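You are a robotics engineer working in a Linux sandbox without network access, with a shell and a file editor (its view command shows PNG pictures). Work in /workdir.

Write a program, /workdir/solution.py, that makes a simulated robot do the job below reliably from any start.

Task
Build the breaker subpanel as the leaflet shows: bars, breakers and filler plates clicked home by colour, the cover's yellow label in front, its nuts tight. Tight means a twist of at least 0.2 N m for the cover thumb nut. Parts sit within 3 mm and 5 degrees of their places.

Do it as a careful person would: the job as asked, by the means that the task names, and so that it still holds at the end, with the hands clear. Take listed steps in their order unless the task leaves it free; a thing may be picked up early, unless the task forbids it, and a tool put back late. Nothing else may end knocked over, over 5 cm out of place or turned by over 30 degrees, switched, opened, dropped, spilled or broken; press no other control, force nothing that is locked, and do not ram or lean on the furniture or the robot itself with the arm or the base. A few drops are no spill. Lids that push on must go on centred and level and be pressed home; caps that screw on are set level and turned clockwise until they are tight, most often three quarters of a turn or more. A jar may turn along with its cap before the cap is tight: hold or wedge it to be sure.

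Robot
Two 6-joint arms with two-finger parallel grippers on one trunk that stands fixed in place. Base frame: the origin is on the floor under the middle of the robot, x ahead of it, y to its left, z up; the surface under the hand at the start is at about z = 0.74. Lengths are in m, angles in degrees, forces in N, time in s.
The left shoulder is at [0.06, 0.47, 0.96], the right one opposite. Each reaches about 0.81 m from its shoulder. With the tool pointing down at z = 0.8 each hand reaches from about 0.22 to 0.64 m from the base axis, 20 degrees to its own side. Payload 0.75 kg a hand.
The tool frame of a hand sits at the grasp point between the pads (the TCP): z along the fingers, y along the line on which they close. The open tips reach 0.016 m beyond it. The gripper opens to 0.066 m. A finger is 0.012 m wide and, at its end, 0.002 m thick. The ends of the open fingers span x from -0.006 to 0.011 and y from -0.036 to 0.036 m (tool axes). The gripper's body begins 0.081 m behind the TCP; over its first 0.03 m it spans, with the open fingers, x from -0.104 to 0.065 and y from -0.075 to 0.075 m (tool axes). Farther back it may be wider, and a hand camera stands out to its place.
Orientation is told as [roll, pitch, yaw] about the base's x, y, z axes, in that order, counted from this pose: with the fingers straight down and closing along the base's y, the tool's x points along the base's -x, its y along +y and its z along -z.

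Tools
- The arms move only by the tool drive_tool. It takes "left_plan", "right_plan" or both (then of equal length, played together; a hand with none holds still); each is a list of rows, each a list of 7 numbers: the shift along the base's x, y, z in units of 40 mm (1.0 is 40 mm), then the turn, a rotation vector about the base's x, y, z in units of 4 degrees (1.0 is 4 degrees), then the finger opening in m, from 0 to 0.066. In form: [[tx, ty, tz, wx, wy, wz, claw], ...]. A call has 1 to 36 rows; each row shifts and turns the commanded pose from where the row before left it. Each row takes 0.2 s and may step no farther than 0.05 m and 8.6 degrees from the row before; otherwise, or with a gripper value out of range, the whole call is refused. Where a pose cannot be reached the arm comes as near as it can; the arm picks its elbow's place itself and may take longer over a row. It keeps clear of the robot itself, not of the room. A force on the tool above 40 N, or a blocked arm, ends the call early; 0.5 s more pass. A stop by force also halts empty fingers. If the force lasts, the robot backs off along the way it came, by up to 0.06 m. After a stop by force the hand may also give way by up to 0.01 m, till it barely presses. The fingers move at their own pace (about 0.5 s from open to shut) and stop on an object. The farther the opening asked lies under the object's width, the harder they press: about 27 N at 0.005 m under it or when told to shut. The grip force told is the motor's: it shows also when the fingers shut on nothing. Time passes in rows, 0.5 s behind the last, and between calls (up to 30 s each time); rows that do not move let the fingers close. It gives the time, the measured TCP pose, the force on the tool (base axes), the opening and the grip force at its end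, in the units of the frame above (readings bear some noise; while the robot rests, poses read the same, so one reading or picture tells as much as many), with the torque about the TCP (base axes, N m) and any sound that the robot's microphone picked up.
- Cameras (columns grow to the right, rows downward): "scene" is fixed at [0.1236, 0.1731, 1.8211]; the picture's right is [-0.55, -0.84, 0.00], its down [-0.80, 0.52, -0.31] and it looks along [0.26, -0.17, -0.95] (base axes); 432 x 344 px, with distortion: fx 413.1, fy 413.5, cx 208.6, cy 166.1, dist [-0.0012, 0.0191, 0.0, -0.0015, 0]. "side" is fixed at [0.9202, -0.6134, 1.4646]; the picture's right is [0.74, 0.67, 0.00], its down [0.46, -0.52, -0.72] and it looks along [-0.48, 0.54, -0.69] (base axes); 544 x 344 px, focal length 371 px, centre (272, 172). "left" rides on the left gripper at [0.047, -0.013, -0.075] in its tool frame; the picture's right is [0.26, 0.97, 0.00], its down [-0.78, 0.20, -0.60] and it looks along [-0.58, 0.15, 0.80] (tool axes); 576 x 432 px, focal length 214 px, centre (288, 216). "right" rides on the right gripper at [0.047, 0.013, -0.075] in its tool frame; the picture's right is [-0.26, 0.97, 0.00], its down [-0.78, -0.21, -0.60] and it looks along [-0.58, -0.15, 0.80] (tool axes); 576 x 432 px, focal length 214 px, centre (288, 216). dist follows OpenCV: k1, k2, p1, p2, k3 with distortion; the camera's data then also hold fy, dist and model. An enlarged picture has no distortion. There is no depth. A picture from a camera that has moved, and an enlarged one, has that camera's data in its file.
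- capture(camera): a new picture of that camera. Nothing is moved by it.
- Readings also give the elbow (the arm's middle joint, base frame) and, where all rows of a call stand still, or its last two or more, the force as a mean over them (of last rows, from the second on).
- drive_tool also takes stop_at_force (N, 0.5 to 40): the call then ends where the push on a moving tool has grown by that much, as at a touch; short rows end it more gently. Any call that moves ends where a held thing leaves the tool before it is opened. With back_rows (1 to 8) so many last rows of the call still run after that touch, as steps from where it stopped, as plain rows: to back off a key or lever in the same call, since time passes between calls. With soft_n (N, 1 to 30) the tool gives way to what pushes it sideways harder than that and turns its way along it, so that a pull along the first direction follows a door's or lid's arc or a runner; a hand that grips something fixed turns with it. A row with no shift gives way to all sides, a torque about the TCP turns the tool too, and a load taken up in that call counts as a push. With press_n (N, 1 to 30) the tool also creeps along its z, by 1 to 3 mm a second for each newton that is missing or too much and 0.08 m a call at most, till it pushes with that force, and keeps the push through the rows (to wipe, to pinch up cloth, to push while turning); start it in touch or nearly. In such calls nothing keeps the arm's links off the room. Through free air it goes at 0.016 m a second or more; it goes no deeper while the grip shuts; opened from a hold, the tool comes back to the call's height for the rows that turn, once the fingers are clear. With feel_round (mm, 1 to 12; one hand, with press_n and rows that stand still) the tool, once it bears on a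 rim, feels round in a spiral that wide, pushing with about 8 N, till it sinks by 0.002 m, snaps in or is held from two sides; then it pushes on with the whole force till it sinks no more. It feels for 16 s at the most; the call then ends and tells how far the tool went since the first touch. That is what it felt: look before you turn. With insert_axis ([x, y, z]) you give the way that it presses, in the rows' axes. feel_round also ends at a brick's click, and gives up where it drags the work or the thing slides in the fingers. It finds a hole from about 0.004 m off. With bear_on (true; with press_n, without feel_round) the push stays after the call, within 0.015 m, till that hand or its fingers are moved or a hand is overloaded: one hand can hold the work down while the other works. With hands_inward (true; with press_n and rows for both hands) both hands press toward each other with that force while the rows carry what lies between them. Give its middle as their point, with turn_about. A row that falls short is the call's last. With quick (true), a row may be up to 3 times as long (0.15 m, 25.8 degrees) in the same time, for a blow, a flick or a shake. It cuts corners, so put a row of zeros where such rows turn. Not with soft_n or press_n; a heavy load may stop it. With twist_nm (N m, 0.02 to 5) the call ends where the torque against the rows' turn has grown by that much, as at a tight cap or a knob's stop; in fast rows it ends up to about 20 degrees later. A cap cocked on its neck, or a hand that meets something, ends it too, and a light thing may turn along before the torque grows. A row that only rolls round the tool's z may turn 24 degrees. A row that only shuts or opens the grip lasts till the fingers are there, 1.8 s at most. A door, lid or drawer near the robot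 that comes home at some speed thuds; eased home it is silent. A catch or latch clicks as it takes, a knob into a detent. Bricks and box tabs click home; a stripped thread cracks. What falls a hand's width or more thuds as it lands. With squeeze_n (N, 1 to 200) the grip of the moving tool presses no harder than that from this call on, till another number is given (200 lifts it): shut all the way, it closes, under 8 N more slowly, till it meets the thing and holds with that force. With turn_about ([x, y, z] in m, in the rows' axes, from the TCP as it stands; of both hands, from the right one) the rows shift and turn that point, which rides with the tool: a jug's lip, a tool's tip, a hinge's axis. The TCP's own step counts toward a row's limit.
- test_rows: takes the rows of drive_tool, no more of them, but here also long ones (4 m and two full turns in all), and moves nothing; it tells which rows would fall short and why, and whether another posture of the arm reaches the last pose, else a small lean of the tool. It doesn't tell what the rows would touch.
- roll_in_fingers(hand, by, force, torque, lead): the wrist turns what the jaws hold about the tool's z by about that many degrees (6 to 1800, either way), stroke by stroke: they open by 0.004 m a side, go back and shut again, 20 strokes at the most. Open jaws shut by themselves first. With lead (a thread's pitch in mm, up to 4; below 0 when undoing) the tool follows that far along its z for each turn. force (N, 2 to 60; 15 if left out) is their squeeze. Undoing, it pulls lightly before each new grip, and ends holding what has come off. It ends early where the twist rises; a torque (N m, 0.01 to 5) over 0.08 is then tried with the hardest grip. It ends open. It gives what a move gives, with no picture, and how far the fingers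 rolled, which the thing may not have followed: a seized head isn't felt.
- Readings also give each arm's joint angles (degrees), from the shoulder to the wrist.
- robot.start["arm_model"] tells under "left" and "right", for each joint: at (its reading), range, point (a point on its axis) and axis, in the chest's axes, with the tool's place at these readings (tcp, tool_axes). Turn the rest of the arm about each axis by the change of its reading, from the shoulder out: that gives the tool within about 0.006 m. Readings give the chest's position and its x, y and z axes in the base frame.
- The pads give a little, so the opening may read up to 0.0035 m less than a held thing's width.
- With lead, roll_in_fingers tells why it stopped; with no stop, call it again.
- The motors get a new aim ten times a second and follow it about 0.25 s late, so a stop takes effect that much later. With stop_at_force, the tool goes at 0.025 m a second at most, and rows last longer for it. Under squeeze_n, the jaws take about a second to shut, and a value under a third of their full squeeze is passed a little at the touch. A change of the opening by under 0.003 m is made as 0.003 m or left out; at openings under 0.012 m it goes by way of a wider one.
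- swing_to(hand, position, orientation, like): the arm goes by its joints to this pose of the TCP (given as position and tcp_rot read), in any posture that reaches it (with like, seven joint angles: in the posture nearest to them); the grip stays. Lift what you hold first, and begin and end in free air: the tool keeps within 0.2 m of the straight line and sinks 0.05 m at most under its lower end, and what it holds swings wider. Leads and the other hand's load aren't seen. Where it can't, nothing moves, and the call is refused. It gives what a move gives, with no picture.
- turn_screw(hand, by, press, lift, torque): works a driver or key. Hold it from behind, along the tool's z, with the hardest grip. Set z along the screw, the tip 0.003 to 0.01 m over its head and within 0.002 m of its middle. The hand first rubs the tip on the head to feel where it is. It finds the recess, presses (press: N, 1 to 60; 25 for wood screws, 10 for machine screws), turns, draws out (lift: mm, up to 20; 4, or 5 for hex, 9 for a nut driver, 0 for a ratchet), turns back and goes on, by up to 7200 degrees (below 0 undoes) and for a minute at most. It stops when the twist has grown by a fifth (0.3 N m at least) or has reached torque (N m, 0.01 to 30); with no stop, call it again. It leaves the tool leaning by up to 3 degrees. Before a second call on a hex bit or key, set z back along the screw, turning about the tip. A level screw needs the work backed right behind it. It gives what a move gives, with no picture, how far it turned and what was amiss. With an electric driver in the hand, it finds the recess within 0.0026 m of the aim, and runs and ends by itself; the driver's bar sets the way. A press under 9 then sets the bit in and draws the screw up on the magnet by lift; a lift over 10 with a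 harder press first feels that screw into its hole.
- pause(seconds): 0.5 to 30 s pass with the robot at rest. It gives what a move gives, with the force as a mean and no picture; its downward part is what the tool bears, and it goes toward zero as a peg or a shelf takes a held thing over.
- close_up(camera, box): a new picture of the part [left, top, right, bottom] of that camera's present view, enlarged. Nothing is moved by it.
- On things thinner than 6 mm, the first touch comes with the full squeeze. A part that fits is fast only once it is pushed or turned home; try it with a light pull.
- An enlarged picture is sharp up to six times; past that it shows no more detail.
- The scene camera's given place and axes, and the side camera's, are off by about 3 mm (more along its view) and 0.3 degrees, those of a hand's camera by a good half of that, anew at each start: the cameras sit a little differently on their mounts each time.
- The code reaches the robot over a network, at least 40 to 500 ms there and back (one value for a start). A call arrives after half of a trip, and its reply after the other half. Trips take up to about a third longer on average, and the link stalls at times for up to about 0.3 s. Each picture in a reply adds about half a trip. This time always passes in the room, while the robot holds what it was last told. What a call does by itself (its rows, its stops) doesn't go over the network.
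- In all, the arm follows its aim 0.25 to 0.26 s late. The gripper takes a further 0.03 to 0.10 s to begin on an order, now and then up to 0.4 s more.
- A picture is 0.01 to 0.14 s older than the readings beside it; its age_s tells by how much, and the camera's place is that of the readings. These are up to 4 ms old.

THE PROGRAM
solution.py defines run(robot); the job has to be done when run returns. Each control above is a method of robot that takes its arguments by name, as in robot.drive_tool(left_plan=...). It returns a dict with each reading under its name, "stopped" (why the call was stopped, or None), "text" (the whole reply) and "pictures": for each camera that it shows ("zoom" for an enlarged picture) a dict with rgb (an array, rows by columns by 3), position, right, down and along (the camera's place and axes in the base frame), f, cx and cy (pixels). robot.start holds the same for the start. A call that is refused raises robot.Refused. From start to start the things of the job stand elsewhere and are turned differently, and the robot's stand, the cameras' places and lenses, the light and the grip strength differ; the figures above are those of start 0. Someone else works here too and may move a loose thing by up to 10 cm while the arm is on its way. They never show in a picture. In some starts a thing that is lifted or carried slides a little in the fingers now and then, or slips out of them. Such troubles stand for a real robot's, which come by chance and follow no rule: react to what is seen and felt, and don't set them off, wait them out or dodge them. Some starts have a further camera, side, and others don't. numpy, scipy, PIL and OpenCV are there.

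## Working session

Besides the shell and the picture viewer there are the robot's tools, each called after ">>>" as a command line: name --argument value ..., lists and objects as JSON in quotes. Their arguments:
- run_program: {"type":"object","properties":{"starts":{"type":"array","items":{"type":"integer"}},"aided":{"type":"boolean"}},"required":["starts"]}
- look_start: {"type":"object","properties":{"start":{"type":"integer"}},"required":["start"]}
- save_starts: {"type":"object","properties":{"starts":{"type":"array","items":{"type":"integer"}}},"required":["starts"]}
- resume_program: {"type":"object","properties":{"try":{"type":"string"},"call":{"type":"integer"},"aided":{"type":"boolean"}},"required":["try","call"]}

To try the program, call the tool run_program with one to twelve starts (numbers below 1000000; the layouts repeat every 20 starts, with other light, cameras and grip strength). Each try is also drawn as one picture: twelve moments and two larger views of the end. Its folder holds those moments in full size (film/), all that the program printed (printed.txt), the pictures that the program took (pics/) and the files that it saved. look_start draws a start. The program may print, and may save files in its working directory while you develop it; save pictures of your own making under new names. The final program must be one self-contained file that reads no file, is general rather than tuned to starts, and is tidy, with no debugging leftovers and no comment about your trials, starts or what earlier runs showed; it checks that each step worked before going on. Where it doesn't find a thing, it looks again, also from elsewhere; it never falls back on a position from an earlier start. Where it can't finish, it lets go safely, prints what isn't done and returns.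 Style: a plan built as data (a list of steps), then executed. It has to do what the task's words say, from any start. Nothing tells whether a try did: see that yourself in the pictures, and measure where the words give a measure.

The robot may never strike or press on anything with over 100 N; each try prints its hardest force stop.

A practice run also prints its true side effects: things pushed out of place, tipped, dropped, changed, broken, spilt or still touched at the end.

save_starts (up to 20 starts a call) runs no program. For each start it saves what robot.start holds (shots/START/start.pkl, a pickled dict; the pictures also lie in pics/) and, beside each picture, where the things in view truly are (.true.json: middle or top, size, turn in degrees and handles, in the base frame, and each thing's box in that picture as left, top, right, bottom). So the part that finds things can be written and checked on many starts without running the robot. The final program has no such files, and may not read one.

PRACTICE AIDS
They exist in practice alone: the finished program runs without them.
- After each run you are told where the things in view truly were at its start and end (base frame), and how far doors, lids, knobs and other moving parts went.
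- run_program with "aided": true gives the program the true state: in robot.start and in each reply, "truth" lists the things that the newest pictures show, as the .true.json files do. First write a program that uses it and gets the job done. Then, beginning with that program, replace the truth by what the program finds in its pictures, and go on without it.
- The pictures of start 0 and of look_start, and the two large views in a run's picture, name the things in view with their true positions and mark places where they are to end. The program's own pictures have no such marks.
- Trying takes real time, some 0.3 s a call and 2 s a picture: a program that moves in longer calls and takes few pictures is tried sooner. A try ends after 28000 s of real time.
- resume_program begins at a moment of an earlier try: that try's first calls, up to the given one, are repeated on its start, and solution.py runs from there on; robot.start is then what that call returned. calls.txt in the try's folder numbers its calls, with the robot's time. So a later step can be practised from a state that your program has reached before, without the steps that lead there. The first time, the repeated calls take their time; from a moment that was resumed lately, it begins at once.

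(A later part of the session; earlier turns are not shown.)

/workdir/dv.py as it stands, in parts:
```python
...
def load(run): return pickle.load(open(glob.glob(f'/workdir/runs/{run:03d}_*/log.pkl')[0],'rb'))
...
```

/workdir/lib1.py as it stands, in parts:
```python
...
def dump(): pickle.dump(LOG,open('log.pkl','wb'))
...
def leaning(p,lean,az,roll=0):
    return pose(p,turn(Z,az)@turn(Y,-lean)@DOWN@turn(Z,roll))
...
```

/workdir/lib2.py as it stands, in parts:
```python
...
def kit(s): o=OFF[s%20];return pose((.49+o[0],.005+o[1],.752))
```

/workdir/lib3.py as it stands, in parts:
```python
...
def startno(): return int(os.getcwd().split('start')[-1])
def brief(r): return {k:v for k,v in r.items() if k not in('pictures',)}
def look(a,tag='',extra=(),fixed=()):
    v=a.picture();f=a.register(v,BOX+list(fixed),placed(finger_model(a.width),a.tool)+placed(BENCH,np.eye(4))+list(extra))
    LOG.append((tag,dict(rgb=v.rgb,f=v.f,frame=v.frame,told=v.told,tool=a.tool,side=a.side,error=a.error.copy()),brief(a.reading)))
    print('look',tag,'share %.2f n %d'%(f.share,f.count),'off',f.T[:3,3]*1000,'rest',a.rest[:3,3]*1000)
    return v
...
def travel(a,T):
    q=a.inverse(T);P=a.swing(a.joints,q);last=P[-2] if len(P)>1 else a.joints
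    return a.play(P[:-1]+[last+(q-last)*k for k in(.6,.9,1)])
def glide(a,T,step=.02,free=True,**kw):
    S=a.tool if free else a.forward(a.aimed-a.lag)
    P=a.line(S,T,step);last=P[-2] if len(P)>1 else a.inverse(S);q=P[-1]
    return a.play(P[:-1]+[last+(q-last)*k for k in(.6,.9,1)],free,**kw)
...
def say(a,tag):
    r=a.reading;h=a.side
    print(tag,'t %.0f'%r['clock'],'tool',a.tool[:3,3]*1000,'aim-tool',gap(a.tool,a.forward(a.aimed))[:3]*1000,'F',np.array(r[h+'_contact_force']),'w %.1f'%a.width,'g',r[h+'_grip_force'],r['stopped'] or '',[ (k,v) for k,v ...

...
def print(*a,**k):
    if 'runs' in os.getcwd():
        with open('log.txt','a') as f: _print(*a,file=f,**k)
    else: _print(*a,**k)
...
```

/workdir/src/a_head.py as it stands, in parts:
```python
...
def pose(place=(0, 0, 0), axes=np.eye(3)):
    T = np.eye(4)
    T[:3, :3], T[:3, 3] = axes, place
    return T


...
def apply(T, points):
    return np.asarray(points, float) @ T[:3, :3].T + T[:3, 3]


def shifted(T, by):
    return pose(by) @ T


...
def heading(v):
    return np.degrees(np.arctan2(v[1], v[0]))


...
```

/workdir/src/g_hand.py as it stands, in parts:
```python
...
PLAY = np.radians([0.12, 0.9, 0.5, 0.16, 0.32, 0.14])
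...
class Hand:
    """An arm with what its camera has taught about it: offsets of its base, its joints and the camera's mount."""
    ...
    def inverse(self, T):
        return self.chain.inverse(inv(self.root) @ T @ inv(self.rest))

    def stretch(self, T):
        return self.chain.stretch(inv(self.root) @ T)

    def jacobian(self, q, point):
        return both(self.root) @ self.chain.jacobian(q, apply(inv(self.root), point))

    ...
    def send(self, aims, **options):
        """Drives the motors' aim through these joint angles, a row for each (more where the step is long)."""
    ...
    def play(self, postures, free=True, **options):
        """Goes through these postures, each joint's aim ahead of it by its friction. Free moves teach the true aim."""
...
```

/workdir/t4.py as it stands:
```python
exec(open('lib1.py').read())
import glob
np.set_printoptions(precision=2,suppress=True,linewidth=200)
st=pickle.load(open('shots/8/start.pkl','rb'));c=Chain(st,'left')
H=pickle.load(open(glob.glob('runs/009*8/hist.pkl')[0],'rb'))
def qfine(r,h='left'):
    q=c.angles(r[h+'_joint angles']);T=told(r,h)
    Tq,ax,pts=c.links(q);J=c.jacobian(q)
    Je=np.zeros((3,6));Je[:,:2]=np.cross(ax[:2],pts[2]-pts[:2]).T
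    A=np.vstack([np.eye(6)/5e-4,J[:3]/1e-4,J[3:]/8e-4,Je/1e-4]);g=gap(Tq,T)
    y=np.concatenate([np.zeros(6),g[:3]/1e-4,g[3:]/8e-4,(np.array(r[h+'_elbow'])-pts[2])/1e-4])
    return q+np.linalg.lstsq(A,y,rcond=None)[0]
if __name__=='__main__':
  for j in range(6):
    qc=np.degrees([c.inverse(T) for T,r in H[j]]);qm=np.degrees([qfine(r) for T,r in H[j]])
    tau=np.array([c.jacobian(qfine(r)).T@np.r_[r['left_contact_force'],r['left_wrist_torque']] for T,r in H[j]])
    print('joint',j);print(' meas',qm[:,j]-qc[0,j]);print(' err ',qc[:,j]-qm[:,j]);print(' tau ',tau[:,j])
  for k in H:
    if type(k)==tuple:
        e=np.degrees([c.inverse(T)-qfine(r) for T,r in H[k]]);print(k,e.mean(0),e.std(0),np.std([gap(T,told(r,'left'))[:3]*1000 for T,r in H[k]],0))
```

>>> run_program --starts '[3,11]'

```text
start 3: the program ran to its end; ended at 135 s after 78 calls; force stops 0; side effects: none; picture: runs/014_start3/film.png
truly, at the start (base frame, m): panel cover middle [0.535, -0.315, 0.773], turned -90.0 degrees; twenty amp breaker middle [0.498, 0.25, 0.786], turned -90.0 degrees; twenty amp breaker middle [0.61, 0.31, 0.786], turned -90.0 degrees; thirty amp breaker middle [0.386, 0.37, 0.786], turned -90.0 degrees; fifteen amp breaker middle [0.61, 0.19, 0.786], turned -90.0 degrees; fifteen amp breaker middle [0.61, 0.37, 0.786], turned -90.0 degrees; twenty amp breaker middle [0.386, 0.31, 0.786], turned -90.0 degrees; fifteen amp breaker middle [0.498, 0.31, 0.786], turned -90.0 degrees; thirty amp breaker middle [0.61, 0.25, 0.786], turned -90.0 degrees; twenty amp breaker middle [0.498, 0.37, 0.786], turned -90.0 degrees; fifteen amp breaker middle [0.498, 0.19, 0.786], turned -90.0 degrees; main breaker middle [0.386, 0.232, 0.786], turned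 -90.0 degrees; neutral bar middle [0.37, 0.105, 0.76], turned 0.0 degrees; ground bar middle [0.37, -0.04, 0.76], turned 0.0 degrees; cover thumb nut middle [0.367, -0.155, 0.759], turned -90.0 degrees; cover thumb nut middle [0.367, -0.213, 0.759], turned -90.0 degrees
truly, at the end (base frame, m): panel cover middle [0.535, -0.315, 0.773], turned -90.0 degrees; twenty amp breaker middle [0.582, 0.006, 0.8], turned -89.0 degrees; twenty amp breaker middle [0.61, 0.31, 0.786], turned -90.0 degrees; thirty amp breaker middle [0.386, 0.37, 0.786], turned -90.0 degrees; fifteen amp breaker middle [0.61, 0.19, 0.786], turned -90.0 degrees; fifteen amp breaker middle [0.61, 0.37, 0.786], turned -90.0 degrees; twenty amp breaker middle [0.386, 0.31, 0.786], turned -90.0 degrees; fifteen amp breaker middle [0.498, 0.31, 0.786], turned -90.0 degrees; thirty amp breaker middle [0.61, 0.25, 0.786], turned -90.0 degrees; twenty amp breaker middle [0.498, 0.37, 0.786], turned -90.0 degrees; fifteen amp breaker middle [0.496, 0.084, 0.799], turned -90.0 degrees; main breaker middle [0.386, 0.232, 0.786], turned -90.0 degrees; neutral bar middle [0.37, 0.105, 0.76], turned 0.0 degrees; ground bar middle [0.37, -0.04, 0.76], turned 0.0 degrees; cover thumb nut middle [0.367, -0.155, 0.759], turned -90.0 degrees; cover thumb nut middle [0.367, -0.213, 0.759], turned -90.0 degrees

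start 11: the program ran to its end; ended at 139 s after 111 calls; force stops 1, the hardest at 40 N; side effects: none; picture: runs/014_start11/film.png
truly, at the start (base frame, m): panel cover middle [0.535, -0.315, 0.773], turned -90.0 degrees; twenty amp breaker middle [0.498, 0.25, 0.786], turned -90.0 degrees; twenty amp breaker middle [0.61, 0.31, 0.786], turned -90.0 degrees; thirty amp breaker middle [0.386, 0.37, 0.786], turned -90.0 degrees; fifteen amp breaker middle [0.61, 0.19, 0.786], turned -90.0 degrees; fifteen amp breaker middle [0.61, 0.37, 0.786], turned -90.0 degrees; twenty amp breaker middle [0.386, 0.31, 0.786], turned -90.0 degrees; fifteen amp breaker middle [0.498, 0.31, 0.786], turned -90.0 degrees; thirty amp breaker middle [0.61, 0.25, 0.786], turned -90.0 degrees; twenty amp breaker middle [0.498, 0.37, 0.786], turned -90.0 degrees; fifteen amp breaker middle [0.498, 0.19, 0.786], turned -90.0 degrees; main breaker middle [0.386, 0.232, 0.786], turned -90.0 degrees; neutral bar middle [0.37, 0.105, 0.76], turned 0.0 degrees; ground bar middle [0.37, -0.04, 0.76], turned 0.0 degrees; cover thumb nut middle [0.367, -0.155, 0.759], turned -90.0 degrees; cover thumb nut middle [0.365, -0.201, 0.759], turned 10.0 degrees
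truly, at the end (base frame, m): panel cover middle [0.535, -0.315, 0.773], turned -90.0 degrees; twenty amp breaker middle [0.583, 0.005, 0.8], turned -89.0 degrees; twenty amp breaker middle [0.61, 0.31, 0.786], turned -90.0 degrees; thirty amp breaker middle [0.386, 0.37, 0.786], turned -90.0 degrees; fifteen amp breaker middle [0.61, 0.19, 0.786], turned -90.0 degrees; fifteen amp breaker middle [0.61, 0.37, 0.786], turned -90.0 degrees; twenty amp breaker middle [0.386, 0.31, 0.786], turned -90.0 degrees; fifteen amp breaker middle [0.498, 0.31, 0.786], turned -90.0 degrees; thirty amp breaker middle [0.61, 0.25, 0.786], turned -90.0 degrees; twenty amp breaker middle [0.498, 0.37, 0.786], turned -90.0 degrees; fifteen amp breaker middle [0.497, 0.084, 0.799], turned -90.0 degrees; main breaker middle [0.386, 0.232, 0.786], turned -90.0 degrees; neutral bar middle [0.37, 0.105, 0.76], turned 0.0 degrees; ground bar middle [0.37, -0.04, 0.76], turned 0.0 degrees; cover thumb nut middle [0.367, -0.155, 0.759], turned -90.0 degrees; cover thumb nut middle [0.365, -0.201, 0.759], turned 10.0 degrees
```

```bash
cd /workdir; for s in 3 11; do grep -v '^look' runs/014_start$s/log.txt | cut -c1-170 | sed 's/aim-tool.*F \[/F [/' | head -56; echo; done
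```

```text
part 0.73 192 [-42.43 245.52   0.31] [ 0.05 -0.13 -0.01]
   appr [  1.8    0.07 -22.29] [ 0.04 -0.2   0.41]
   appr [ 2.07 -0.84 -3.4 ] [-0.33 -0.65  0.08]
   appr [-2.31  0.45 -2.  ] [-0.4  -0.05 -0.15]
   appr [ 1.72 -0.93  1.66] [-0.6  -0.61 -0.02]
   appr [2.07 1.45 1.28] [ 0.12 -0.63 -0.02]
   appr [-1.77  1.32 -1.6 ] [ 0.39 -0.23 -0.12]
   appr [-0.19  0.77 -1.28] [ 0.42 -0.15  0.07]
at part t 34 tool [-47.05 248.61  77.49] F [ 0.4 -0.3  2.6] w 30.0 g 0.1  []
gripped t 36 tool [-47.27 248.81  76.87] F [0.9 0.5 3.5] w 14.2 g 32.7  []
lifted t 39 tool [-45.06 245.47 171.49] F [ 0.4  0.2 -6.9] w 14.2 g 33.0  []
held share 0.55 n 139 [ 1.18 -0.01 -0.92] [ 0.04 -0.16  0.12] doubt 0.33 at [45.26  3.6  41.11] [ 0.57 -0.26  0.52]
held share 0.52 n 132 [-0.1   0.01  0.01] [ 0.03  0.34 -0.01] doubt 0.36 at [42.91  0.33 28.99] [-0.03 -0.01  0.12]
   appr [ 0.09 -0.33 -4.99] [ 0.03  0.01 -0.12]
   appr [-0.42  3.28 -2.39] [ 0.35 -0.08  0.26]
   appr [ 1.38 -0.72  3.25] [-0.17 -0.58  0.23]
   appr [-1.21  2.75 -3.09] [ 0.53 -0.08  0.2 ]
   appr [ 2.2  -1.86  5.05] [-0.05 -0.65 -0.26]
   appr [ 0.08 -0.04  0.73] [ 0.3  -0.41 -0.22]
down t 56 tool [35.7   4.87 94.74] F [ 7.6 -8.3  0.5] w 14.2 g 32.9  []
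      part [-1.18  1.53  6.29] [ 0.1  -0.1  -0.13]
down t 58 tool [35.6   4.87 94.54] F [-4.5  5.5  1.2] w 14.2 g 32.9  []
      part [-1.3   1.51  6.09] [ 0.1  -0.1  -0.23]
down t 60 tool [36.1   4.38 93.84] F [-8.4  8.   2.7] w 14.2 g 33.0  []
      part [-0.79  1.03  5.39] [ 0.1  -0.1  -0.13]
down t 61 tool [36.33  4.4  89.54] F [-8.9  9.2  5.1] w 14.2 g 33.2  []
      part [-0.5   1.14  1.09] [ 0.16 -0.15 -0.16]
push 5 t 63 tool [36.13  4.41 89.15] F [ 5.6 -5.7  7.2] w 14.2 g 32.9  []
      moved [-0.21  0.05 -0.41] [ 0.18 -0.   -0.07] dq [-0.03  0.05 -0.07  0.11  0.14  0.03] cmd [ 0.    1.65  1.03 -0.35  0.74  0.03]
push 10 t 64 tool [35.44  6.12 89.66] F [ 11.8 -11.6  12.1] w 14.2 g 33.4  []
      moved [-0.9   1.79  0.09] [0.12 0.16 0.31] dq [ 0.   -0.35  0.58  0.34  0.03 -0.54] cmd [ 0.    2.4   1.56 -0.54  1.16  0.06]
push 15 t 66 tool [35.43  7.5  89.35] F [ 8.1 -6.1 16. ] w 14.2 g 32.8  []
      moved [-0.92  3.14 -0.21] [0.05 0.2  0.24] dq [ 0.14 -0.58  1.08  0.07 -0.31 -0.23] cmd [ 0.    3.15  2.09 -0.73  1.57  0.09]
push 20 t 68 tool [36.29  9.98 88.38] F [10.9 -8.8 19.4] w 14.2 g 33.2  []
      moved [-0.15  5.68 -1.24] [-0.03  0.74  0.91] dq [ 0.35 -0.56  1.07 -0.13  0.07 -0.66] cmd [ 0.    3.9   2.62 -0.92  1.99  0.12]
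push 25 t 69 tool [36.99 11.87 87.88] F [ 18.2 -15.4  25.5] w 14.5 g 32.8  []
      moved [ 0.55  7.57 -1.74] [-0.1   0.78  1.05] dq [ 0.53 -0.71  1.47 -0.21 -0.2  -0.63] cmd [ 0.    4.66  3.15 -1.11  2.41  0.15]
push 30 t 71 tool [36.96 12.34 87.68] F [ 13.3 -10.3  31.5] w 14.5 g 33.0  []
      moved [ 0.46  7.99 -1.95] [-0.36  1.07  1.22] dq [ 0.64 -0.76  1.57 -0.71 -0.23 -0.51] cmd [ 0.    5.41  3.67 -1.3   2.83  0.15]
held share 0.62 n 133 [ 0.48 -8.91  1.55] [-7.43 -0.42 -1.04] doubt 0.50 at [42.51  0.16 12.11] [-7.64  0.56 -0.16]
after 0.66 152 [-0.21  0.81  2.91] [-0.01 -0.32  1.2 ]
part 0.68 116 [-41.47 184.6   -0.31] [-0.08 -0.18  0.21]
   appr [  1.8   -2.86 -25.59] [-0.39  0.08  0.14]
   appr [-0.5   0.1  -4.51] [ 0.1   0.04 -0.33]
   appr [-0.21  0.7  -0.52] [ 0.01 -0.17  0.03]
at part t 90 tool [-43.52 184.01  79.01] F [-5.2  5.2  1. ] w 30.4 g 0.1  []
gripped t 92 tool [-42.93 183.2   78.8 ] F [-6.4  5.2  1.9] w 12.2 g 33.1  []
lifted t 94 tool [-42.77 183.53 172.79] F [ 1.6 -1.3 -6.1] w 12.2 g 33.0  []
held share 0.67 n 117 [ 0.86 -0.94 -0.66] [-0.51  0.15 -0.48] doubt 0.58 at [-42.54  78.43  44.38] [-0.55 -0.1  -0.82]
held share 0.67 n 109 [-0.62 -0.5   0.54] [-0.08  0.15  0.16] doubt 0.59 at [-43.51  78.45  29.09] [-0.26 -0.12  0.09]
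   appr [ 0.51  0.21 -5.09] [ 0.26  0.12 -0.09]
   appr [-2.42  1.2  -1.29] [ 0.26  0.02 -0.49]
   appr [ 1.74 -2.25  3.26] [-0.19 -0.27 -0.22]
   appr [-2.23  3.06 -3.68] [ 0.61  0.43 -0.42]
   appr [ 2.01 -1.29  1.78] [-0.1  -0.38  0.03]
   appr [-0.09  0.47  0.  ] [ 0.   -0.29  0.18]

part 0.77 202 [-42.27 245.98   0.45] [ 0.24 -0.02  0.01]
   appr [  2.48   0.25 -21.2 ] [ 0.26 -0.42  0.3 ]
   appr [ 1.26 -1.08 -3.7 ] [-0.32 -0.21 -0.01]
   appr [-1.94 -0.08 -1.57] [-0.33 -0.1  -0.17]
   appr [ 1.41 -1.34  1.91] [-0.43 -0.45 -0.26]
   appr [-2.54  0.5  -1.96] [-0.26 -0.02 -0.27]
   appr [ 1.08 -0.16  0.37] [-0.41 -0.44 -0.35]
   appr [-1.03  0.73 -1.15] [-0.45 -0.13 -0.24]
at part t 28 tool [-48.06 249.07  75.58] F [0.2 0.9 0.1] w 29.9 g 0.1  []
gripped t 29 tool [-48.35 249.39  75.22] F [-2.   0.7  4.7] w 14.0 g 32.8  []
lifted t 31 tool [-45.43 246.72 175.44] F [ 1.9 -1.7 -7. ] w 14.0 g 32.9  []
held share 0.62 n 147 [ 0.01  0.05 -0.65] [ 0.27 -0.18  0.05] doubt 0.36 at [42.45  0.53 43.14] [ 0.55 -0.34  0.31]
held share 0.63 n 145 [0.25 0.09 0.05] [ 0.09 -0.12  0.13] doubt 0.34 at [41.88  0.06 27.07] [-0.17 -0.02 -0.03]
   appr [ 1.12 -0.06 -3.07] [0.17 0.02 0.03]
   appr [-1.06  2.16 -2.84] [0.42 0.21 0.1 ]
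   appr [ 0.36 -1.11  2.02] [ 0.05 -0.25  0.09]
   appr [-3.24  2.01 -6.34] [ 0.54  0.36 -0.18]
   appr [ 2.12 -1.93  4.68] [-0.2  -0.44  0.12]
   appr [-1.34  1.29 -3.22] [0.36 0.13 0.01]
   appr [ 1.93 -2.14  4.79] [-0.2  -0.44  0.03]
down t 46 tool [35.9   5.93 94.  ] F [-0.4 -0.5  2.5] w 14.0 g 33.0  []
      part [-1.48  1.9   7.62] [0.02 0.22 0.2 ]
down t 47 tool [36.13  5.48 92.89] F [-7.3  7.4  3.8] w 14.0 g 33.3  []
      part [-0.98  1.37  6.53] [-0.03  0.01  0.18]
down t 48 tool [36.04  5.89 89.  ] F [ 1.1 -1.8  4.2] w 14.0 g 32.9  []
      part [-1.27  1.95  2.61] [0.09 0.16 0.19]
down t 50 tool [36.67  5.24 88.79] F [-3.7  3.9  6.7] w 14.0 g 33.2  []
      part [-0.26  1.13  2.45] [-0.03 -0.12  0.17]
after 0.69 167 [0.39 0.5  2.21] [ 0.54  0.04 -1.37]
   appr [  0.31  -0.29 -11.18] [ 0.44 -0.08 -0.41]
   appr [-1.5   1.39 -9.33] [0.28 0.41 0.1 ]
   appr [ 1.04 -0.31  0.4 ] [-0.42 -0.14  0.43]
   appr [-1.47  1.06 -2.01] [-0.05  0.21  0.52]
   appr [ 0.39 -1.86  3.04] [-0.69 -0.28  0.47]
   appr [ 0.13 -1.57  2.33] [-0.28 -0.33 -0.19]
   appr [-2.07  2.59 -6.65] [ 0.57  0.37 -0.22]
touch t 63 tool [ 40.42   2.16 100.36] F [-3.9  2.8  1.9] w 0.0 g 24.8  []
push 5 t 64 tool [38.96  3.77 98.46] F [ 9.5 -7.   9.8] w 0.0 g 24.6  []
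      moved [-1.64  1.75 -1.95] [ 0.45  0.53 -0.09] dq [ 0.05 -0.06  0.19 -0.17  0.57  0.23] cmd [ 0.    1.66  1.03 -0.03  0.74 -0.04]
push 10 t 66 tool [38.72  5.63 98.65] F [ 2.2 -1.3 13.1] w 0.0 g 24.6  []
      moved [-1.95  3.7  -1.78] [ 0.67  0.74 -0.  ] dq [ 0.14 -0.31  0.5  -0.14  0.8   0.23] cmd [ 0.    2.42  1.57 -0.07  1.17 -0.09]
push 15 t 67 tool [40.1   9.67 98.33] F [ 5.8 -3.4 18.8] w 0.0 g 24.6  []
      moved [-0.59  7.76 -2.1 ] [0.69 0.87 0.45] dq [ 0.46 -0.68  1.25 -0.08  0.54  0.04] cmd [ 0.    3.18  2.1  -0.1   1.59 -0.13]
push 20 t 68 tool [40.32 10.17 97.97] F [ 4.6 -2.7 23.5] w 0.0 g 24.6  []
      moved [-0.41  8.23 -2.47] [0.58 0.97 0.43] dq [ 0.56 -0.7   1.35 -0.42  0.46  0.31] cmd [ 0.    3.94  2.64 -0.14  2.02 -0.15]
push 25 t 69 tool [40.29 10.66 98.15] F [ 1.   1.1 28.7] w 0.0 g 24.9  []
      moved [-0.47  8.73 -2.29] [0.6  1.11 0.66] dq [ 0.56 -0.74  1.35 -0.27  0.62 -0.03] cmd [ 0.    4.71  3.17 -0.17  2.44 -0.15]
push 30 t 70 tool [40.19 10.97 99.63] F [-3.4  2.1  0.7] w 0.0 g 0.1 stopped in row 3 (left hand): the force on the tool passed its limit at 40 N (the
      moved [-0.54  9.04 -0.8 ] [0.59 0.99 0.72] dq [ 0.54 -1.    1.6  -0.09  0.52 -0.2 ] cmd [ 0.    5.47  3.71 -0.17  2.86 -0.15]
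   TEXT ['stops so far: 1, the hardest at 40 N', 'stopped in row 3 (left hand): the force on the tool passed its limit at 40 N (the readings are from after the stop); the
pushed 0.66 172 [-0.1   0.63  3.23] [-5.82  0.19 -0.83]
after 0.72 172 [0.   0.81 2.72] [ 0.11 -0.05  1.01]
part 0.73 133 [-41.28 185.05  -0.72] [-0.06 -0.11 -0.14]
   appr [  3.35  -1.53 -24.7 ] [-0.41 -0.36 -0.22]
   appr [ 0.56 -0.65 -3.5 ] [-0.26  0.07 -0.17]
   appr [-1.    0.83 -1.65] [-0.08  0.08  0.01]
```

```bash
cd /workdir
for s in 3 11; do grep -v '^look\|appr' runs/014_start$s/log.txt | cut -c1-210 | sed 's/aim-tool.*F \[/F [/' | tail -22; echo; done
```

```text
      part [-1.21  1.36  7.63] [ 0.19  0.07 -0.08]
down t 112 tool [-46.74  78.34  95.74] F [ 0.7 -2.   3.1] w 12.2 g 32.8  []
      part [-1.82  0.51  5.52] [-0.07 -0.04 -0.1 ]
down t 114 tool [-46.41  78.27  92.25] F [-0.7  0.1  1.9] w 12.2 g 32.8  []
      part [-1.33  0.57  2.04] [ 0.02 -0.15 -0.05]
down t 116 tool [-45.56  77.89  91.64] F [ 2.1 -3.4  6.8] w 12.2 g 33.1  []
      part [-0.07  0.04  1.43] [-0.07 -0.45 -0.39]
push 5 t 117 tool [-46.07  78.4   91.46] F [ 4.9 -6.   9. ] w 12.2 g 32.8  []
      moved [-0.5   0.58 -0.18] [ 0.1  -0.01  0.55] dq [-0.09  0.04 -0.04  0.23  0.31 -0.68] cmd [ 0.    1.52  0.92 -0.76  0.45 -0.01]
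push 10 t 119 tool [-46.77  78.9   91.06] F [ 6.5 -6.3 15.2] w 12.2 g 33.0  []
      moved [-1.23  1.06 -0.58] [0.01 0.09 0.71] dq [-0.08 -0.07  0.22  0.16  0.21 -0.85] cmd [ 0.    2.15  1.34 -1.36  0.59 -0.02]
push 15 t 120 tool [-46.89  79.96  91.35] F [ 5.7 -6.1 19.5] w 12.2 g 33.4  []
      moved [-1.43  2.05 -0.31] [-0.26  0.39  0.67] dq [ 0.13 -0.31  0.53 -0.38 -0.01 -0.43] cmd [ 0.    2.77  1.76 -1.96  0.72 -0.03]
push 20 t 122 tool [-46.7   80.55  91.05] F [ 3.7 -2.3 22.8] w 12.2 g 32.6  []
      moved [-1.27  2.65 -0.62] [-0.26  0.49  0.77] dq [ 0.21 -0.3   0.53 -0.48  0.03 -0.39] cmd [ 0.    3.39  2.18 -2.56  0.86 -0.05]
push 25 t 124 tool [-46.32  81.64  90.35] F [ 9.2 -8.  26.2] w 12.2 g 32.7  []
      moved [-0.95  3.71 -1.33] [-0.44  0.69  1.08] dq [ 0.38 -0.31  0.63 -0.74 -0.05 -0.47] cmd [ 0.    4.02  2.61 -3.16  0.99 -0.06]
push 30 t 125 tool [-46.42  79.73  88.93] F [12.4 -8.7 26.3] w 12.2 g 32.3  [('heard', 'snap')]
      moved [-1.06  1.68 -2.76] [-0.89  0.79  1.06] dq [ 0.36 -0.1   0.52 -1.07 -0.44 -0.48] cmd [ 0.    4.64  3.03 -3.77  1.12 -0.07]
   TEXT ['heard: snap']
held share 0.70 n 107 [2.7  0.17 1.15] [ 0.48 -1.37 -0.83] doubt 0.59 at [-41.64  79.    11.3 ] [-0.43 -1.02 -0.23]
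after 0.69 104 [ 0.63 -0.18  0.7 ] [-0.43 -0.6   0.03]

after 0.76 125 [ 0.08 -0.54  2.01] [-0.39 -0.09  0.98]
touch t 125 tool [-41.52  78.01  99.15] F [ 3.6 -2.7  6.4] w 0.0 g 25.1  []
push 5 t 126 tool [-42.23  78.8   99.05] F [ 2.5 -2.2 10.1] w 0.0 g 24.3  []
      moved [-0.73  0.81 -0.1 ] [0.07 0.07 0.  ] dq [ 0.01 -0.14  0.25  0.   -0.01  0.01] cmd [0.   1.53 0.95 0.01 0.59 0.08]
   TEXT ['stops so far: 1, the hardest at 40 N']
push 10 t 127 tool [-43.65  79.78  98.93] F [ 6.1 -4.4 15.3] w 0.0 g 23.8  []
      moved [-2.15  1.89 -0.21] [ 0.34  0.06 -0.42] dq [-0.01 -0.37  0.65  0.03 -0.01  0.43] cmd [0.   2.17 1.4  0.02 0.86 0.15]
   TEXT ['stops so far: 1, the hardest at 40 N']
push 15 t 128 tool [-43.34  79.71  98.02] F [ 6.6 -5.4 18.6] w 0.0 g 24.6  [('heard', 'snap')]
      moved [-1.79  1.82 -1.13] [ 0.33 -0.07 -0.36] dq [-0.04 -0.29  0.72  0.2  -0.26  0.26] cmd [0.   2.8  1.85 0.03 1.12 0.15]
   TEXT ['heard: snap', 'stops so far: 1, the hardest at 40 N']
push 20 t 130 tool [-43.34  79.82  97.92] F [ 8.7 -7.  23.8] w 0.0 g 24.5  []
      moved [-1.79  1.92 -1.23] [ 0.33 -0.07 -0.36] dq [-0.03 -0.29  0.74  0.2  -0.29  0.27] cmd [0.   3.44 2.3  0.04 1.39 0.15]
   TEXT ['stops so far: 1, the hardest at 40 N']
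push 25 t 131 tool [-43.34  79.92  97.92] F [11.2 -9.1 27.7] w 0.0 g 24.5  []
      moved [-1.79  2.02 -1.23] [ 0.33 -0.07 -0.36] dq [-0.02 -0.3   0.77  0.19 -0.3   0.28] cmd [0.   4.07 2.74 0.05 1.66 0.16]
   TEXT ['stops so far: 1, the hardest at 40 N']
push 30 t 132 tool [-43.32  80.01  97.84] F [ 12.6 -11.7  32.9] w 0.0 g 24.2  []
      moved [-1.8   2.1  -1.31] [ 0.27 -0.01 -0.4 ] dq [ 0.03 -0.3   0.79  0.01 -0.31  0.47] cmd [0.   4.71 3.19 0.06 1.93 0.16]
   TEXT ['stops so far: 1, the hardest at 40 N']
pushed 0.69 166 [-0.    0.64  1.43] [ 0.27 -0.24  0.42]
after 0.72 159 [0.33 0.65 1.33] [ 0.41 -0.46  0.52]
```

```bash
cd /workdir
cat > solution.py <<'EOF'
exec(open('/workdir/lib3.py').read())
def run(robot):
    out=[]
    try: go(robot,out)
    finally: pickle.dump(out,open('hist.pkl','wb'))
def go(robot,out):
    s=startno();K=kit(s)
    a,R=[Hand(robot,h,inv(K)) for h in('left','right')]
    travel(R,inv(K)@leaning([0.3,-.45,1.05],0,0))
    for p,lean,az in(((-.14,.06,.16),5,-20),((-.06,.12,.15),25,-80),((-.1,.03,.15),35,5)):
        travel(a,leaning(p,lean,az));look(a,'cal')
    p=np.array([-.14,-.12,0]);T=leaning(p,38,heading(p-apply(a.root,a.chain.shoulder)))@pose((-.0085,0,-.0155));a.opening=0
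    travel(a,shifted(T,(0,0,.1)));glide(a,shifted(T,(0,0,.01)));glide(a,shifted(T,(0,0,-.003)),free=False);say(a,'touch')
    q0=a.joints;J=a.jacobian(q0,p);rng=np.random.default_rng(s)
    for k in range(36):
        Fz=rng.uniform(3,22);F=np.r_[rng.uniform(-.3,.3,2)*Fz,-Fz,0,0,0]
        q=q0+J.T@F/np.array([80,265,260,20,90,25]);q[1]+=PLAY[1]
        ok=a.send([(a.aimed+q)/2,q,q,q,q]);out.append((a.aimed-a.error[3:9],F,brief(a.reading)))
        if not ok: break
    glide(a,shifted(T,(0,0,.1)))
EOF
cat > t13.py <<'EOF'
exec(open('t4.py').read().split("if __name__")[0])
for f in sorted(glob.glob('runs/015*/hist.pkl')):
    H=pickle.load(open(f,'rb'));print(len(H))
    E=np.array([qa-qfine(r) for qa,F,r in H]);tau=np.array([-c.jacobian(qfine(r)).T@np.r_[r['left_contact_force'],r['left_wrist_torque']] for qa,F,r in H])
    for j in range(6):
        k,b=np.polyfit(tau[:,j],E[:,j],1);k2=np.polyfit(E[:,j],tau[:,j],1)[0]
        print(j,'kp %.0f..%.0f'%(k2,1/k),'zero at %.2f deg'%np.degrees(b),'res %.2f deg'%np.degrees(np.std(E[:,j]-k*tau[:,j]-b)),'range',np.degrees([E[:,j].min(),E[:,j].max()]))
    P=np.array([r['left_position'] for qa,F,r in H])*1000;print((P-P[0])[::3].T)
    Q=np.degrees([qfine(r) for qa,F,r in H]);print((Q-Q[0])[::3].T);print(np.array([F[:3] for qa,F,r in H])[::3].T)
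EOF
```

```text
(no output)
```

>>> run_program --starts '[3,23]'

```text
start 3: the program ran to its end; ended at 98 s after 47 calls; force stops 0; side effects: none; picture: runs/015_start3/film.png
truly, at the start (base frame, m): panel cover middle [0.535, -0.315, 0.773], turned -90.0 degrees; twenty amp breaker middle [0.498, 0.25, 0.786], turned -90.0 degrees; twenty amp breaker middle [0.61, 0.31, 0.786], turned -90.0 degrees; thirty amp breaker middle [0.386, 0.37, 0.786], turned -90.0 degrees; fifteen amp breaker middle [0.61, 0.19, 0.786], turned -90.0 degrees; fifteen amp breaker middle [0.61, 0.37, 0.786], turned -90.0 degrees; twenty amp breaker middle [0.386, 0.31, 0.786], turned -90.0 degrees; fifteen amp breaker middle [0.498, 0.31, 0.786], turned -90.0 degrees; thirty amp breaker middle [0.61, 0.25, 0.786], turned -90.0 degrees; twenty amp breaker middle [0.498, 0.37, 0.786], turned -90.0 degrees; fifteen amp breaker middle [0.498, 0.19, 0.786], turned -90.0 degrees; main breaker middle [0.386, 0.232, 0.786], turned -90.0 degrees; neutral bar middle [0.37, 0.105, 0.76], turned 0.0 degrees; ground bar middle [0.37, -0.04, 0.76], turned 0.0 degrees; cover thumb nut middle [0.367, -0.155, 0.759], turned -90.0 degrees; cover thumb nut middle [0.367, -0.213, 0.759], turned -90.0 degrees
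truly, at the end (base frame, m): panel cover middle [0.535, -0.315, 0.773], turned -90.0 degrees; twenty amp breaker middle [0.498, 0.25, 0.786], turned -90.0 degrees; twenty amp breaker middle [0.61, 0.31, 0.786], turned -90.0 degrees; thirty amp breaker middle [0.386, 0.37, 0.786], turned -90.0 degrees; fifteen amp breaker middle [0.61, 0.19, 0.786], turned -90.0 degrees; fifteen amp breaker middle [0.61, 0.37, 0.786], turned -90.0 degrees; twenty amp breaker middle [0.386, 0.31, 0.786], turned -90.0 degrees; fifteen amp breaker middle [0.498, 0.31, 0.786], turned -90.0 degrees; thirty amp breaker middle [0.61, 0.25, 0.786], turned -90.0 degrees; twenty amp breaker middle [0.498, 0.37, 0.786], turned -90.0 degrees; fifteen amp breaker middle [0.498, 0.19, 0.786], turned -90.0 degrees; main breaker middle [0.386, 0.232, 0.786], turned -90.0 degrees; neutral bar middle [0.37, 0.105, 0.76], turned 0.0 degrees; ground bar middle [0.37, -0.04, 0.76], turned 0.0 degrees; cover thumb nut middle [0.388, -0.084, 0.759], turned -97.0 degrees; cover thumb nut middle [0.367, -0.213, 0.759], turned -90.0 degrees

start 23: the program ran to its end; ended at 83 s after 47 calls; force stops 0; side effects: none; picture: runs/015_start23/film.png
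truly, at the start (base frame, m): panel cover middle [0.535, -0.315, 0.773], turned -90.0 degrees; twenty amp breaker middle [0.498, 0.25, 0.786], turned -90.0 degrees; twenty amp breaker middle [0.61, 0.31, 0.786], turned -90.0 degrees; thirty amp breaker middle [0.386, 0.37, 0.786], turned -90.0 degrees; fifteen amp breaker middle [0.61, 0.19, 0.786], turned -90.0 degrees; fifteen amp breaker middle [0.61, 0.37, 0.786], turned -90.0 degrees; twenty amp breaker middle [0.386, 0.31, 0.786], turned -90.0 degrees; fifteen amp breaker middle [0.498, 0.31, 0.786], turned -90.0 degrees; thirty amp breaker middle [0.61, 0.25, 0.786], turned -90.0 degrees; twenty amp breaker middle [0.498, 0.37, 0.786], turned -90.0 degrees; fifteen amp breaker middle [0.498, 0.19, 0.786], turned -90.0 degrees; main breaker middle [0.386, 0.232, 0.786], turned -90.0 degrees; neutral bar middle [0.37, 0.105, 0.76], turned 0.0 degrees; ground bar middle [0.37, -0.04, 0.76], turned 0.0 degrees; cover thumb nut middle [0.367, -0.155, 0.759], turned -90.0 degrees; cover thumb nut middle [0.367, -0.213, 0.759], turned -90.0 degrees
truly, at the end (base frame, m): panel cover middle [0.535, -0.315, 0.773], turned -90.0 degrees; twenty amp breaker middle [0.498, 0.25, 0.786], turned -90.0 degrees; twenty amp breaker middle [0.61, 0.31, 0.786], turned -90.0 degrees; thirty amp breaker middle [0.386, 0.37, 0.786], turned -90.0 degrees; fifteen amp breaker middle [0.61, 0.19, 0.786], turned -90.0 degrees; fifteen amp breaker middle [0.61, 0.37, 0.786], turned -90.0 degrees; twenty amp breaker middle [0.386, 0.31, 0.786], turned -90.0 degrees; fifteen amp breaker middle [0.498, 0.31, 0.786], turned -90.0 degrees; thirty amp breaker middle [0.61, 0.25, 0.786], turned -90.0 degrees; twenty amp breaker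 middle [0.498, 0.37, 0.786], turned -90.0 degrees; fifteen amp breaker middle [0.498, 0.19, 0.786], turned -90.0 degrees; main breaker middle [0.386, 0.232, 0.786], turned -90.0 degrees; neutral bar middle [0.37, 0.105, 0.76], turned 0.0 degrees; ground bar middle [0.37, -0.04, 0.76], turned 0.0 degrees; cover thumb nut middle [0.407, -0.207, 0.759], turned -92.0 degrees; cover thumb nut middle [0.367, -0.213, 0.759], turned -90.0 degrees
```

```bash
cd /workdir; python3 t13.py
```

```text
36
0 kp 72..79 zero at -0.15 deg res 0.29 deg range [-2.41  2.51]
1 kp 274..288 zero at 0.79 deg res 0.20 deg range [1.6  4.56]
2 kp 381..435 zero at -0.37 deg res 0.19 deg range [-0.26  1.67]
3 kp 16..29 zero at 0.72 deg res 0.28 deg range [-0.26  1.52]
4 kp 140..154 zero at 0.27 deg res 0.19 deg range [0.32 2.6 ]
5 kp 3..66 zero at -0.94 deg res 0.26 deg range [-1.47 -0.13]
[[ 0.  -0.1 -0.4 -1.  -0.9 -1.  -0.8 -1.  -0.9 -1.  -0.9 -1.1]
 [ 0.   0.2  0.6  1.9  2.   1.9  1.9  1.9  1.9  2.   2.1  2.1]
 [ 0.   0.1  0.   0.   0.   0.   0.   0.  -0.1 -0.1  0.1 -0.1]]
[[ 0.    0.01 -0.01 -0.09  0.05 -0.05  0.07 -0.01 -0.01 -0.04  0.07 -0.06]
 [ 0.   -0.06 -0.06 -0.28 -0.22 -0.26 -0.28 -0.28 -0.25 -0.23 -0.26 -0.28]
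 [ 0.    0.14  0.07  0.45  0.21  0.32  0.45  0.46  0.38  0.22  0.29  0.44]
 [ 0.   -0.1   0.09  0.79 -0.3   0.42 -0.32  0.02  0.12  0.32 -0.31  0.52]
 [ 0.   -0.13  0.18  0.18  0.6   0.4   0.18  0.18  0.28  0.62  0.51  0.28]
 [ 0.    0.1  -0.1  -0.82  0.49 -0.11 -0.01  0.09  0.1  -0.3   0.11 -0.3 ]]
[[  1.37  -0.61   2.17   0.58  -0.01   2.84  -3.58   0.04  -1.96  -0.7   -1.05   2.11]
 [ -3.61  -1.08  -4.3    1.24   0.89  -1.18   1.    -4.25   2.64   2.27   0.95   1.84]
 [-16.18 -11.94 -14.87  -7.81  -6.04 -16.85 -17.87 -18.27 -17.87 -21.91  -4.25 -17.76]]
36
0 kp 63..70 zero at 0.16 deg res 0.29 deg range [-1.86  1.7 ]
1 kp 268..299 zero at 0.27 deg res 0.25 deg range [1.26 4.15]
2 kp 243..565 zero at 0.30 deg res 0.40 deg range [-0.09  2.09]
3 kp 12..78 zero at -0.15 deg res 0.37 deg range [-0.93  0.62]
4 kp 121..139 zero at -0.02 deg res 0.23 deg range [-0.1   2.27]
5 kp 7..15 zero at -0.03 deg res 0.42 deg range [-1.57  1.02]
[[ 0.  -2.  -3.  -4.1 -4.8 -4.  -3.9 -3.3 -3.4 -3.4 -2.9 -2.6]
 [ 0.   0.4  0.4  0.7  1.3  0.7  0.9 -0.2  0.   0.1 -0.5 -0.4]
 [ 0.  -0.9 -2.4 -2.8 -2.6 -2.7 -2.6 -2.6 -2.6 -2.5 -2.7 -2.6]]
[[ 0.   -0.12 -0.11 -0.2  -0.31 -0.34 -0.19 -0.32 -0.32 -0.28 -0.2  -0.12]
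 [ 0.   -0.13 -0.04 -0.17 -0.3  -0.13 -0.15  0.07  0.06  0.01  0.27  0.25]
 [ 0.    0.45  0.41  0.85  0.94  0.67  0.74  0.27  0.26  0.42 -0.25 -0.19]
 [ 0.   -0.1  -0.88 -0.8   0.1   0.8  -0.69  0.7   0.72  0.31 -0.3  -0.88]
 [ 0.   -0.28 -0.08 -0.5  -0.2  -0.19 -0.3  -0.09  0.02 -0.19  0.51  0.39]
 [ 0.    0.09  0.62  0.9  -0.01 -0.89  0.2  -1.09 -0.98 -0.69 -0.1   0.31]]
[[ -0.73  -0.34  -2.02  -4.99   1.26   3.95  -2.64   3.48   3.12  -0.04  -1.26  -0.06]
 [  0.84   0.05  -4.85   2.2    1.16  -4.16   0.73  -2.43  -4.8    1.81   0.86   0.12]
 [ -4.63  -5.16 -16.23 -17.69  -8.67 -17.42 -19.55 -13.77 -17.95  -8.64 -15.92  -5.38]]
```

```bash
cd /workdir
sed -i 's/^STIFFNESS = .*/STIFFNESS = np.array([72.0, 280, 410, 25, 140, 20])/' src/g_hand.py
cat > solution.py <<'EOF'
exec(open('/workdir/lib3.py').read())
def run(robot):
    out=[]
    try: go(robot,out)
    finally: pickle.dump(out,open('hist.pkl','wb'))
def go(robot,out):
    s=startno();K=kit(s);var=s//20
    a,R=[Hand(robot,h,inv(K)) for h in('left','right')]
    travel(R,inv(K)@leaning([0.3,-.45,1.05],0,0))
    if var in(1,3): PLAY[:]=np.radians([.1,.85,.3,.12,.25,.1])
    rng=np.random.default_rng(0);n=0
    while n<22:
        p=np.array([rng.uniform(-.2,.07),rng.uniform(-.03,.3),.13]);T=leaning(p,rng.uniform(5,48),heading(p-apply(a.root,a.chain.shoulder))+rng.uniform(-45,45))
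        if a.stretch(shifted(T,(0,0,.06)))>.596 or a.inverse(T)[4]<.4 or a.stretch(T)<.45: continue
        n+=1
        for k,h in enumerate((.06,.028,.012,0)):
            G=shifted(T,(0,0,h));q0=a.joints
            if k==0: travel(a,G)
            elif var>=2:
                q=a.inverse(G)
                if abs(q[2]-q0[2])<np.radians(.5) and k>1:
                    J=a.jacobian(q,G[:3,3]);W=np.diag([1,1,1,.03,.03,.03]);d=np.zeros(6);d[2]=q0[2]-q[2];m=[0,1,3,4,5]
                    d[m]=np.linalg.lstsq(W@J[:,m],-W@J@d,rcond=None)[0];q=q+d;a.lag[2]=0
                a.play([q0+(q-q0)*t for t in(.4,.7,.9,1)])
            else: glide(a,G)
            out.append((k,gap(G,a.tool),q0,a.inverse(G),a.joints,a.stretch(G),a.lag.copy()))
EOF
cat > t14.py <<'EOF'
exec(open('/workdir/lib3.py').read())
for f in sorted(glob.glob(f'runs/{sys.argv[1]}*/hist.pkl')):
    H=pickle.load(open(f,'rb'));print(f)
    for k in range(4):
        g=np.array([h[1] for h in H if h[0]==k]);l=np.linalg.norm(g[:,:2],axis=1)*1000
        print(k,'lat med %.1f 90%% %.1f max %.1f'%(np.median(l),np.percentile(l,90),l.max()),'z %.1f+-%.1f'%(g[:,2].mean()*1000,g[:,2].std()*1000),'rot',np.degrees(g[:,3:].std(0)),'dq sd',np.degrees(np.std([h[4]-h[3] for h in H if h[0]==k],0)),'overshoot',np.degrees(np.mean([(h[4]-h[3])*np.sign(h[3]-h[2]) for h in H if h[0]==k],0)))
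EOF
```

```text
(no output)
```

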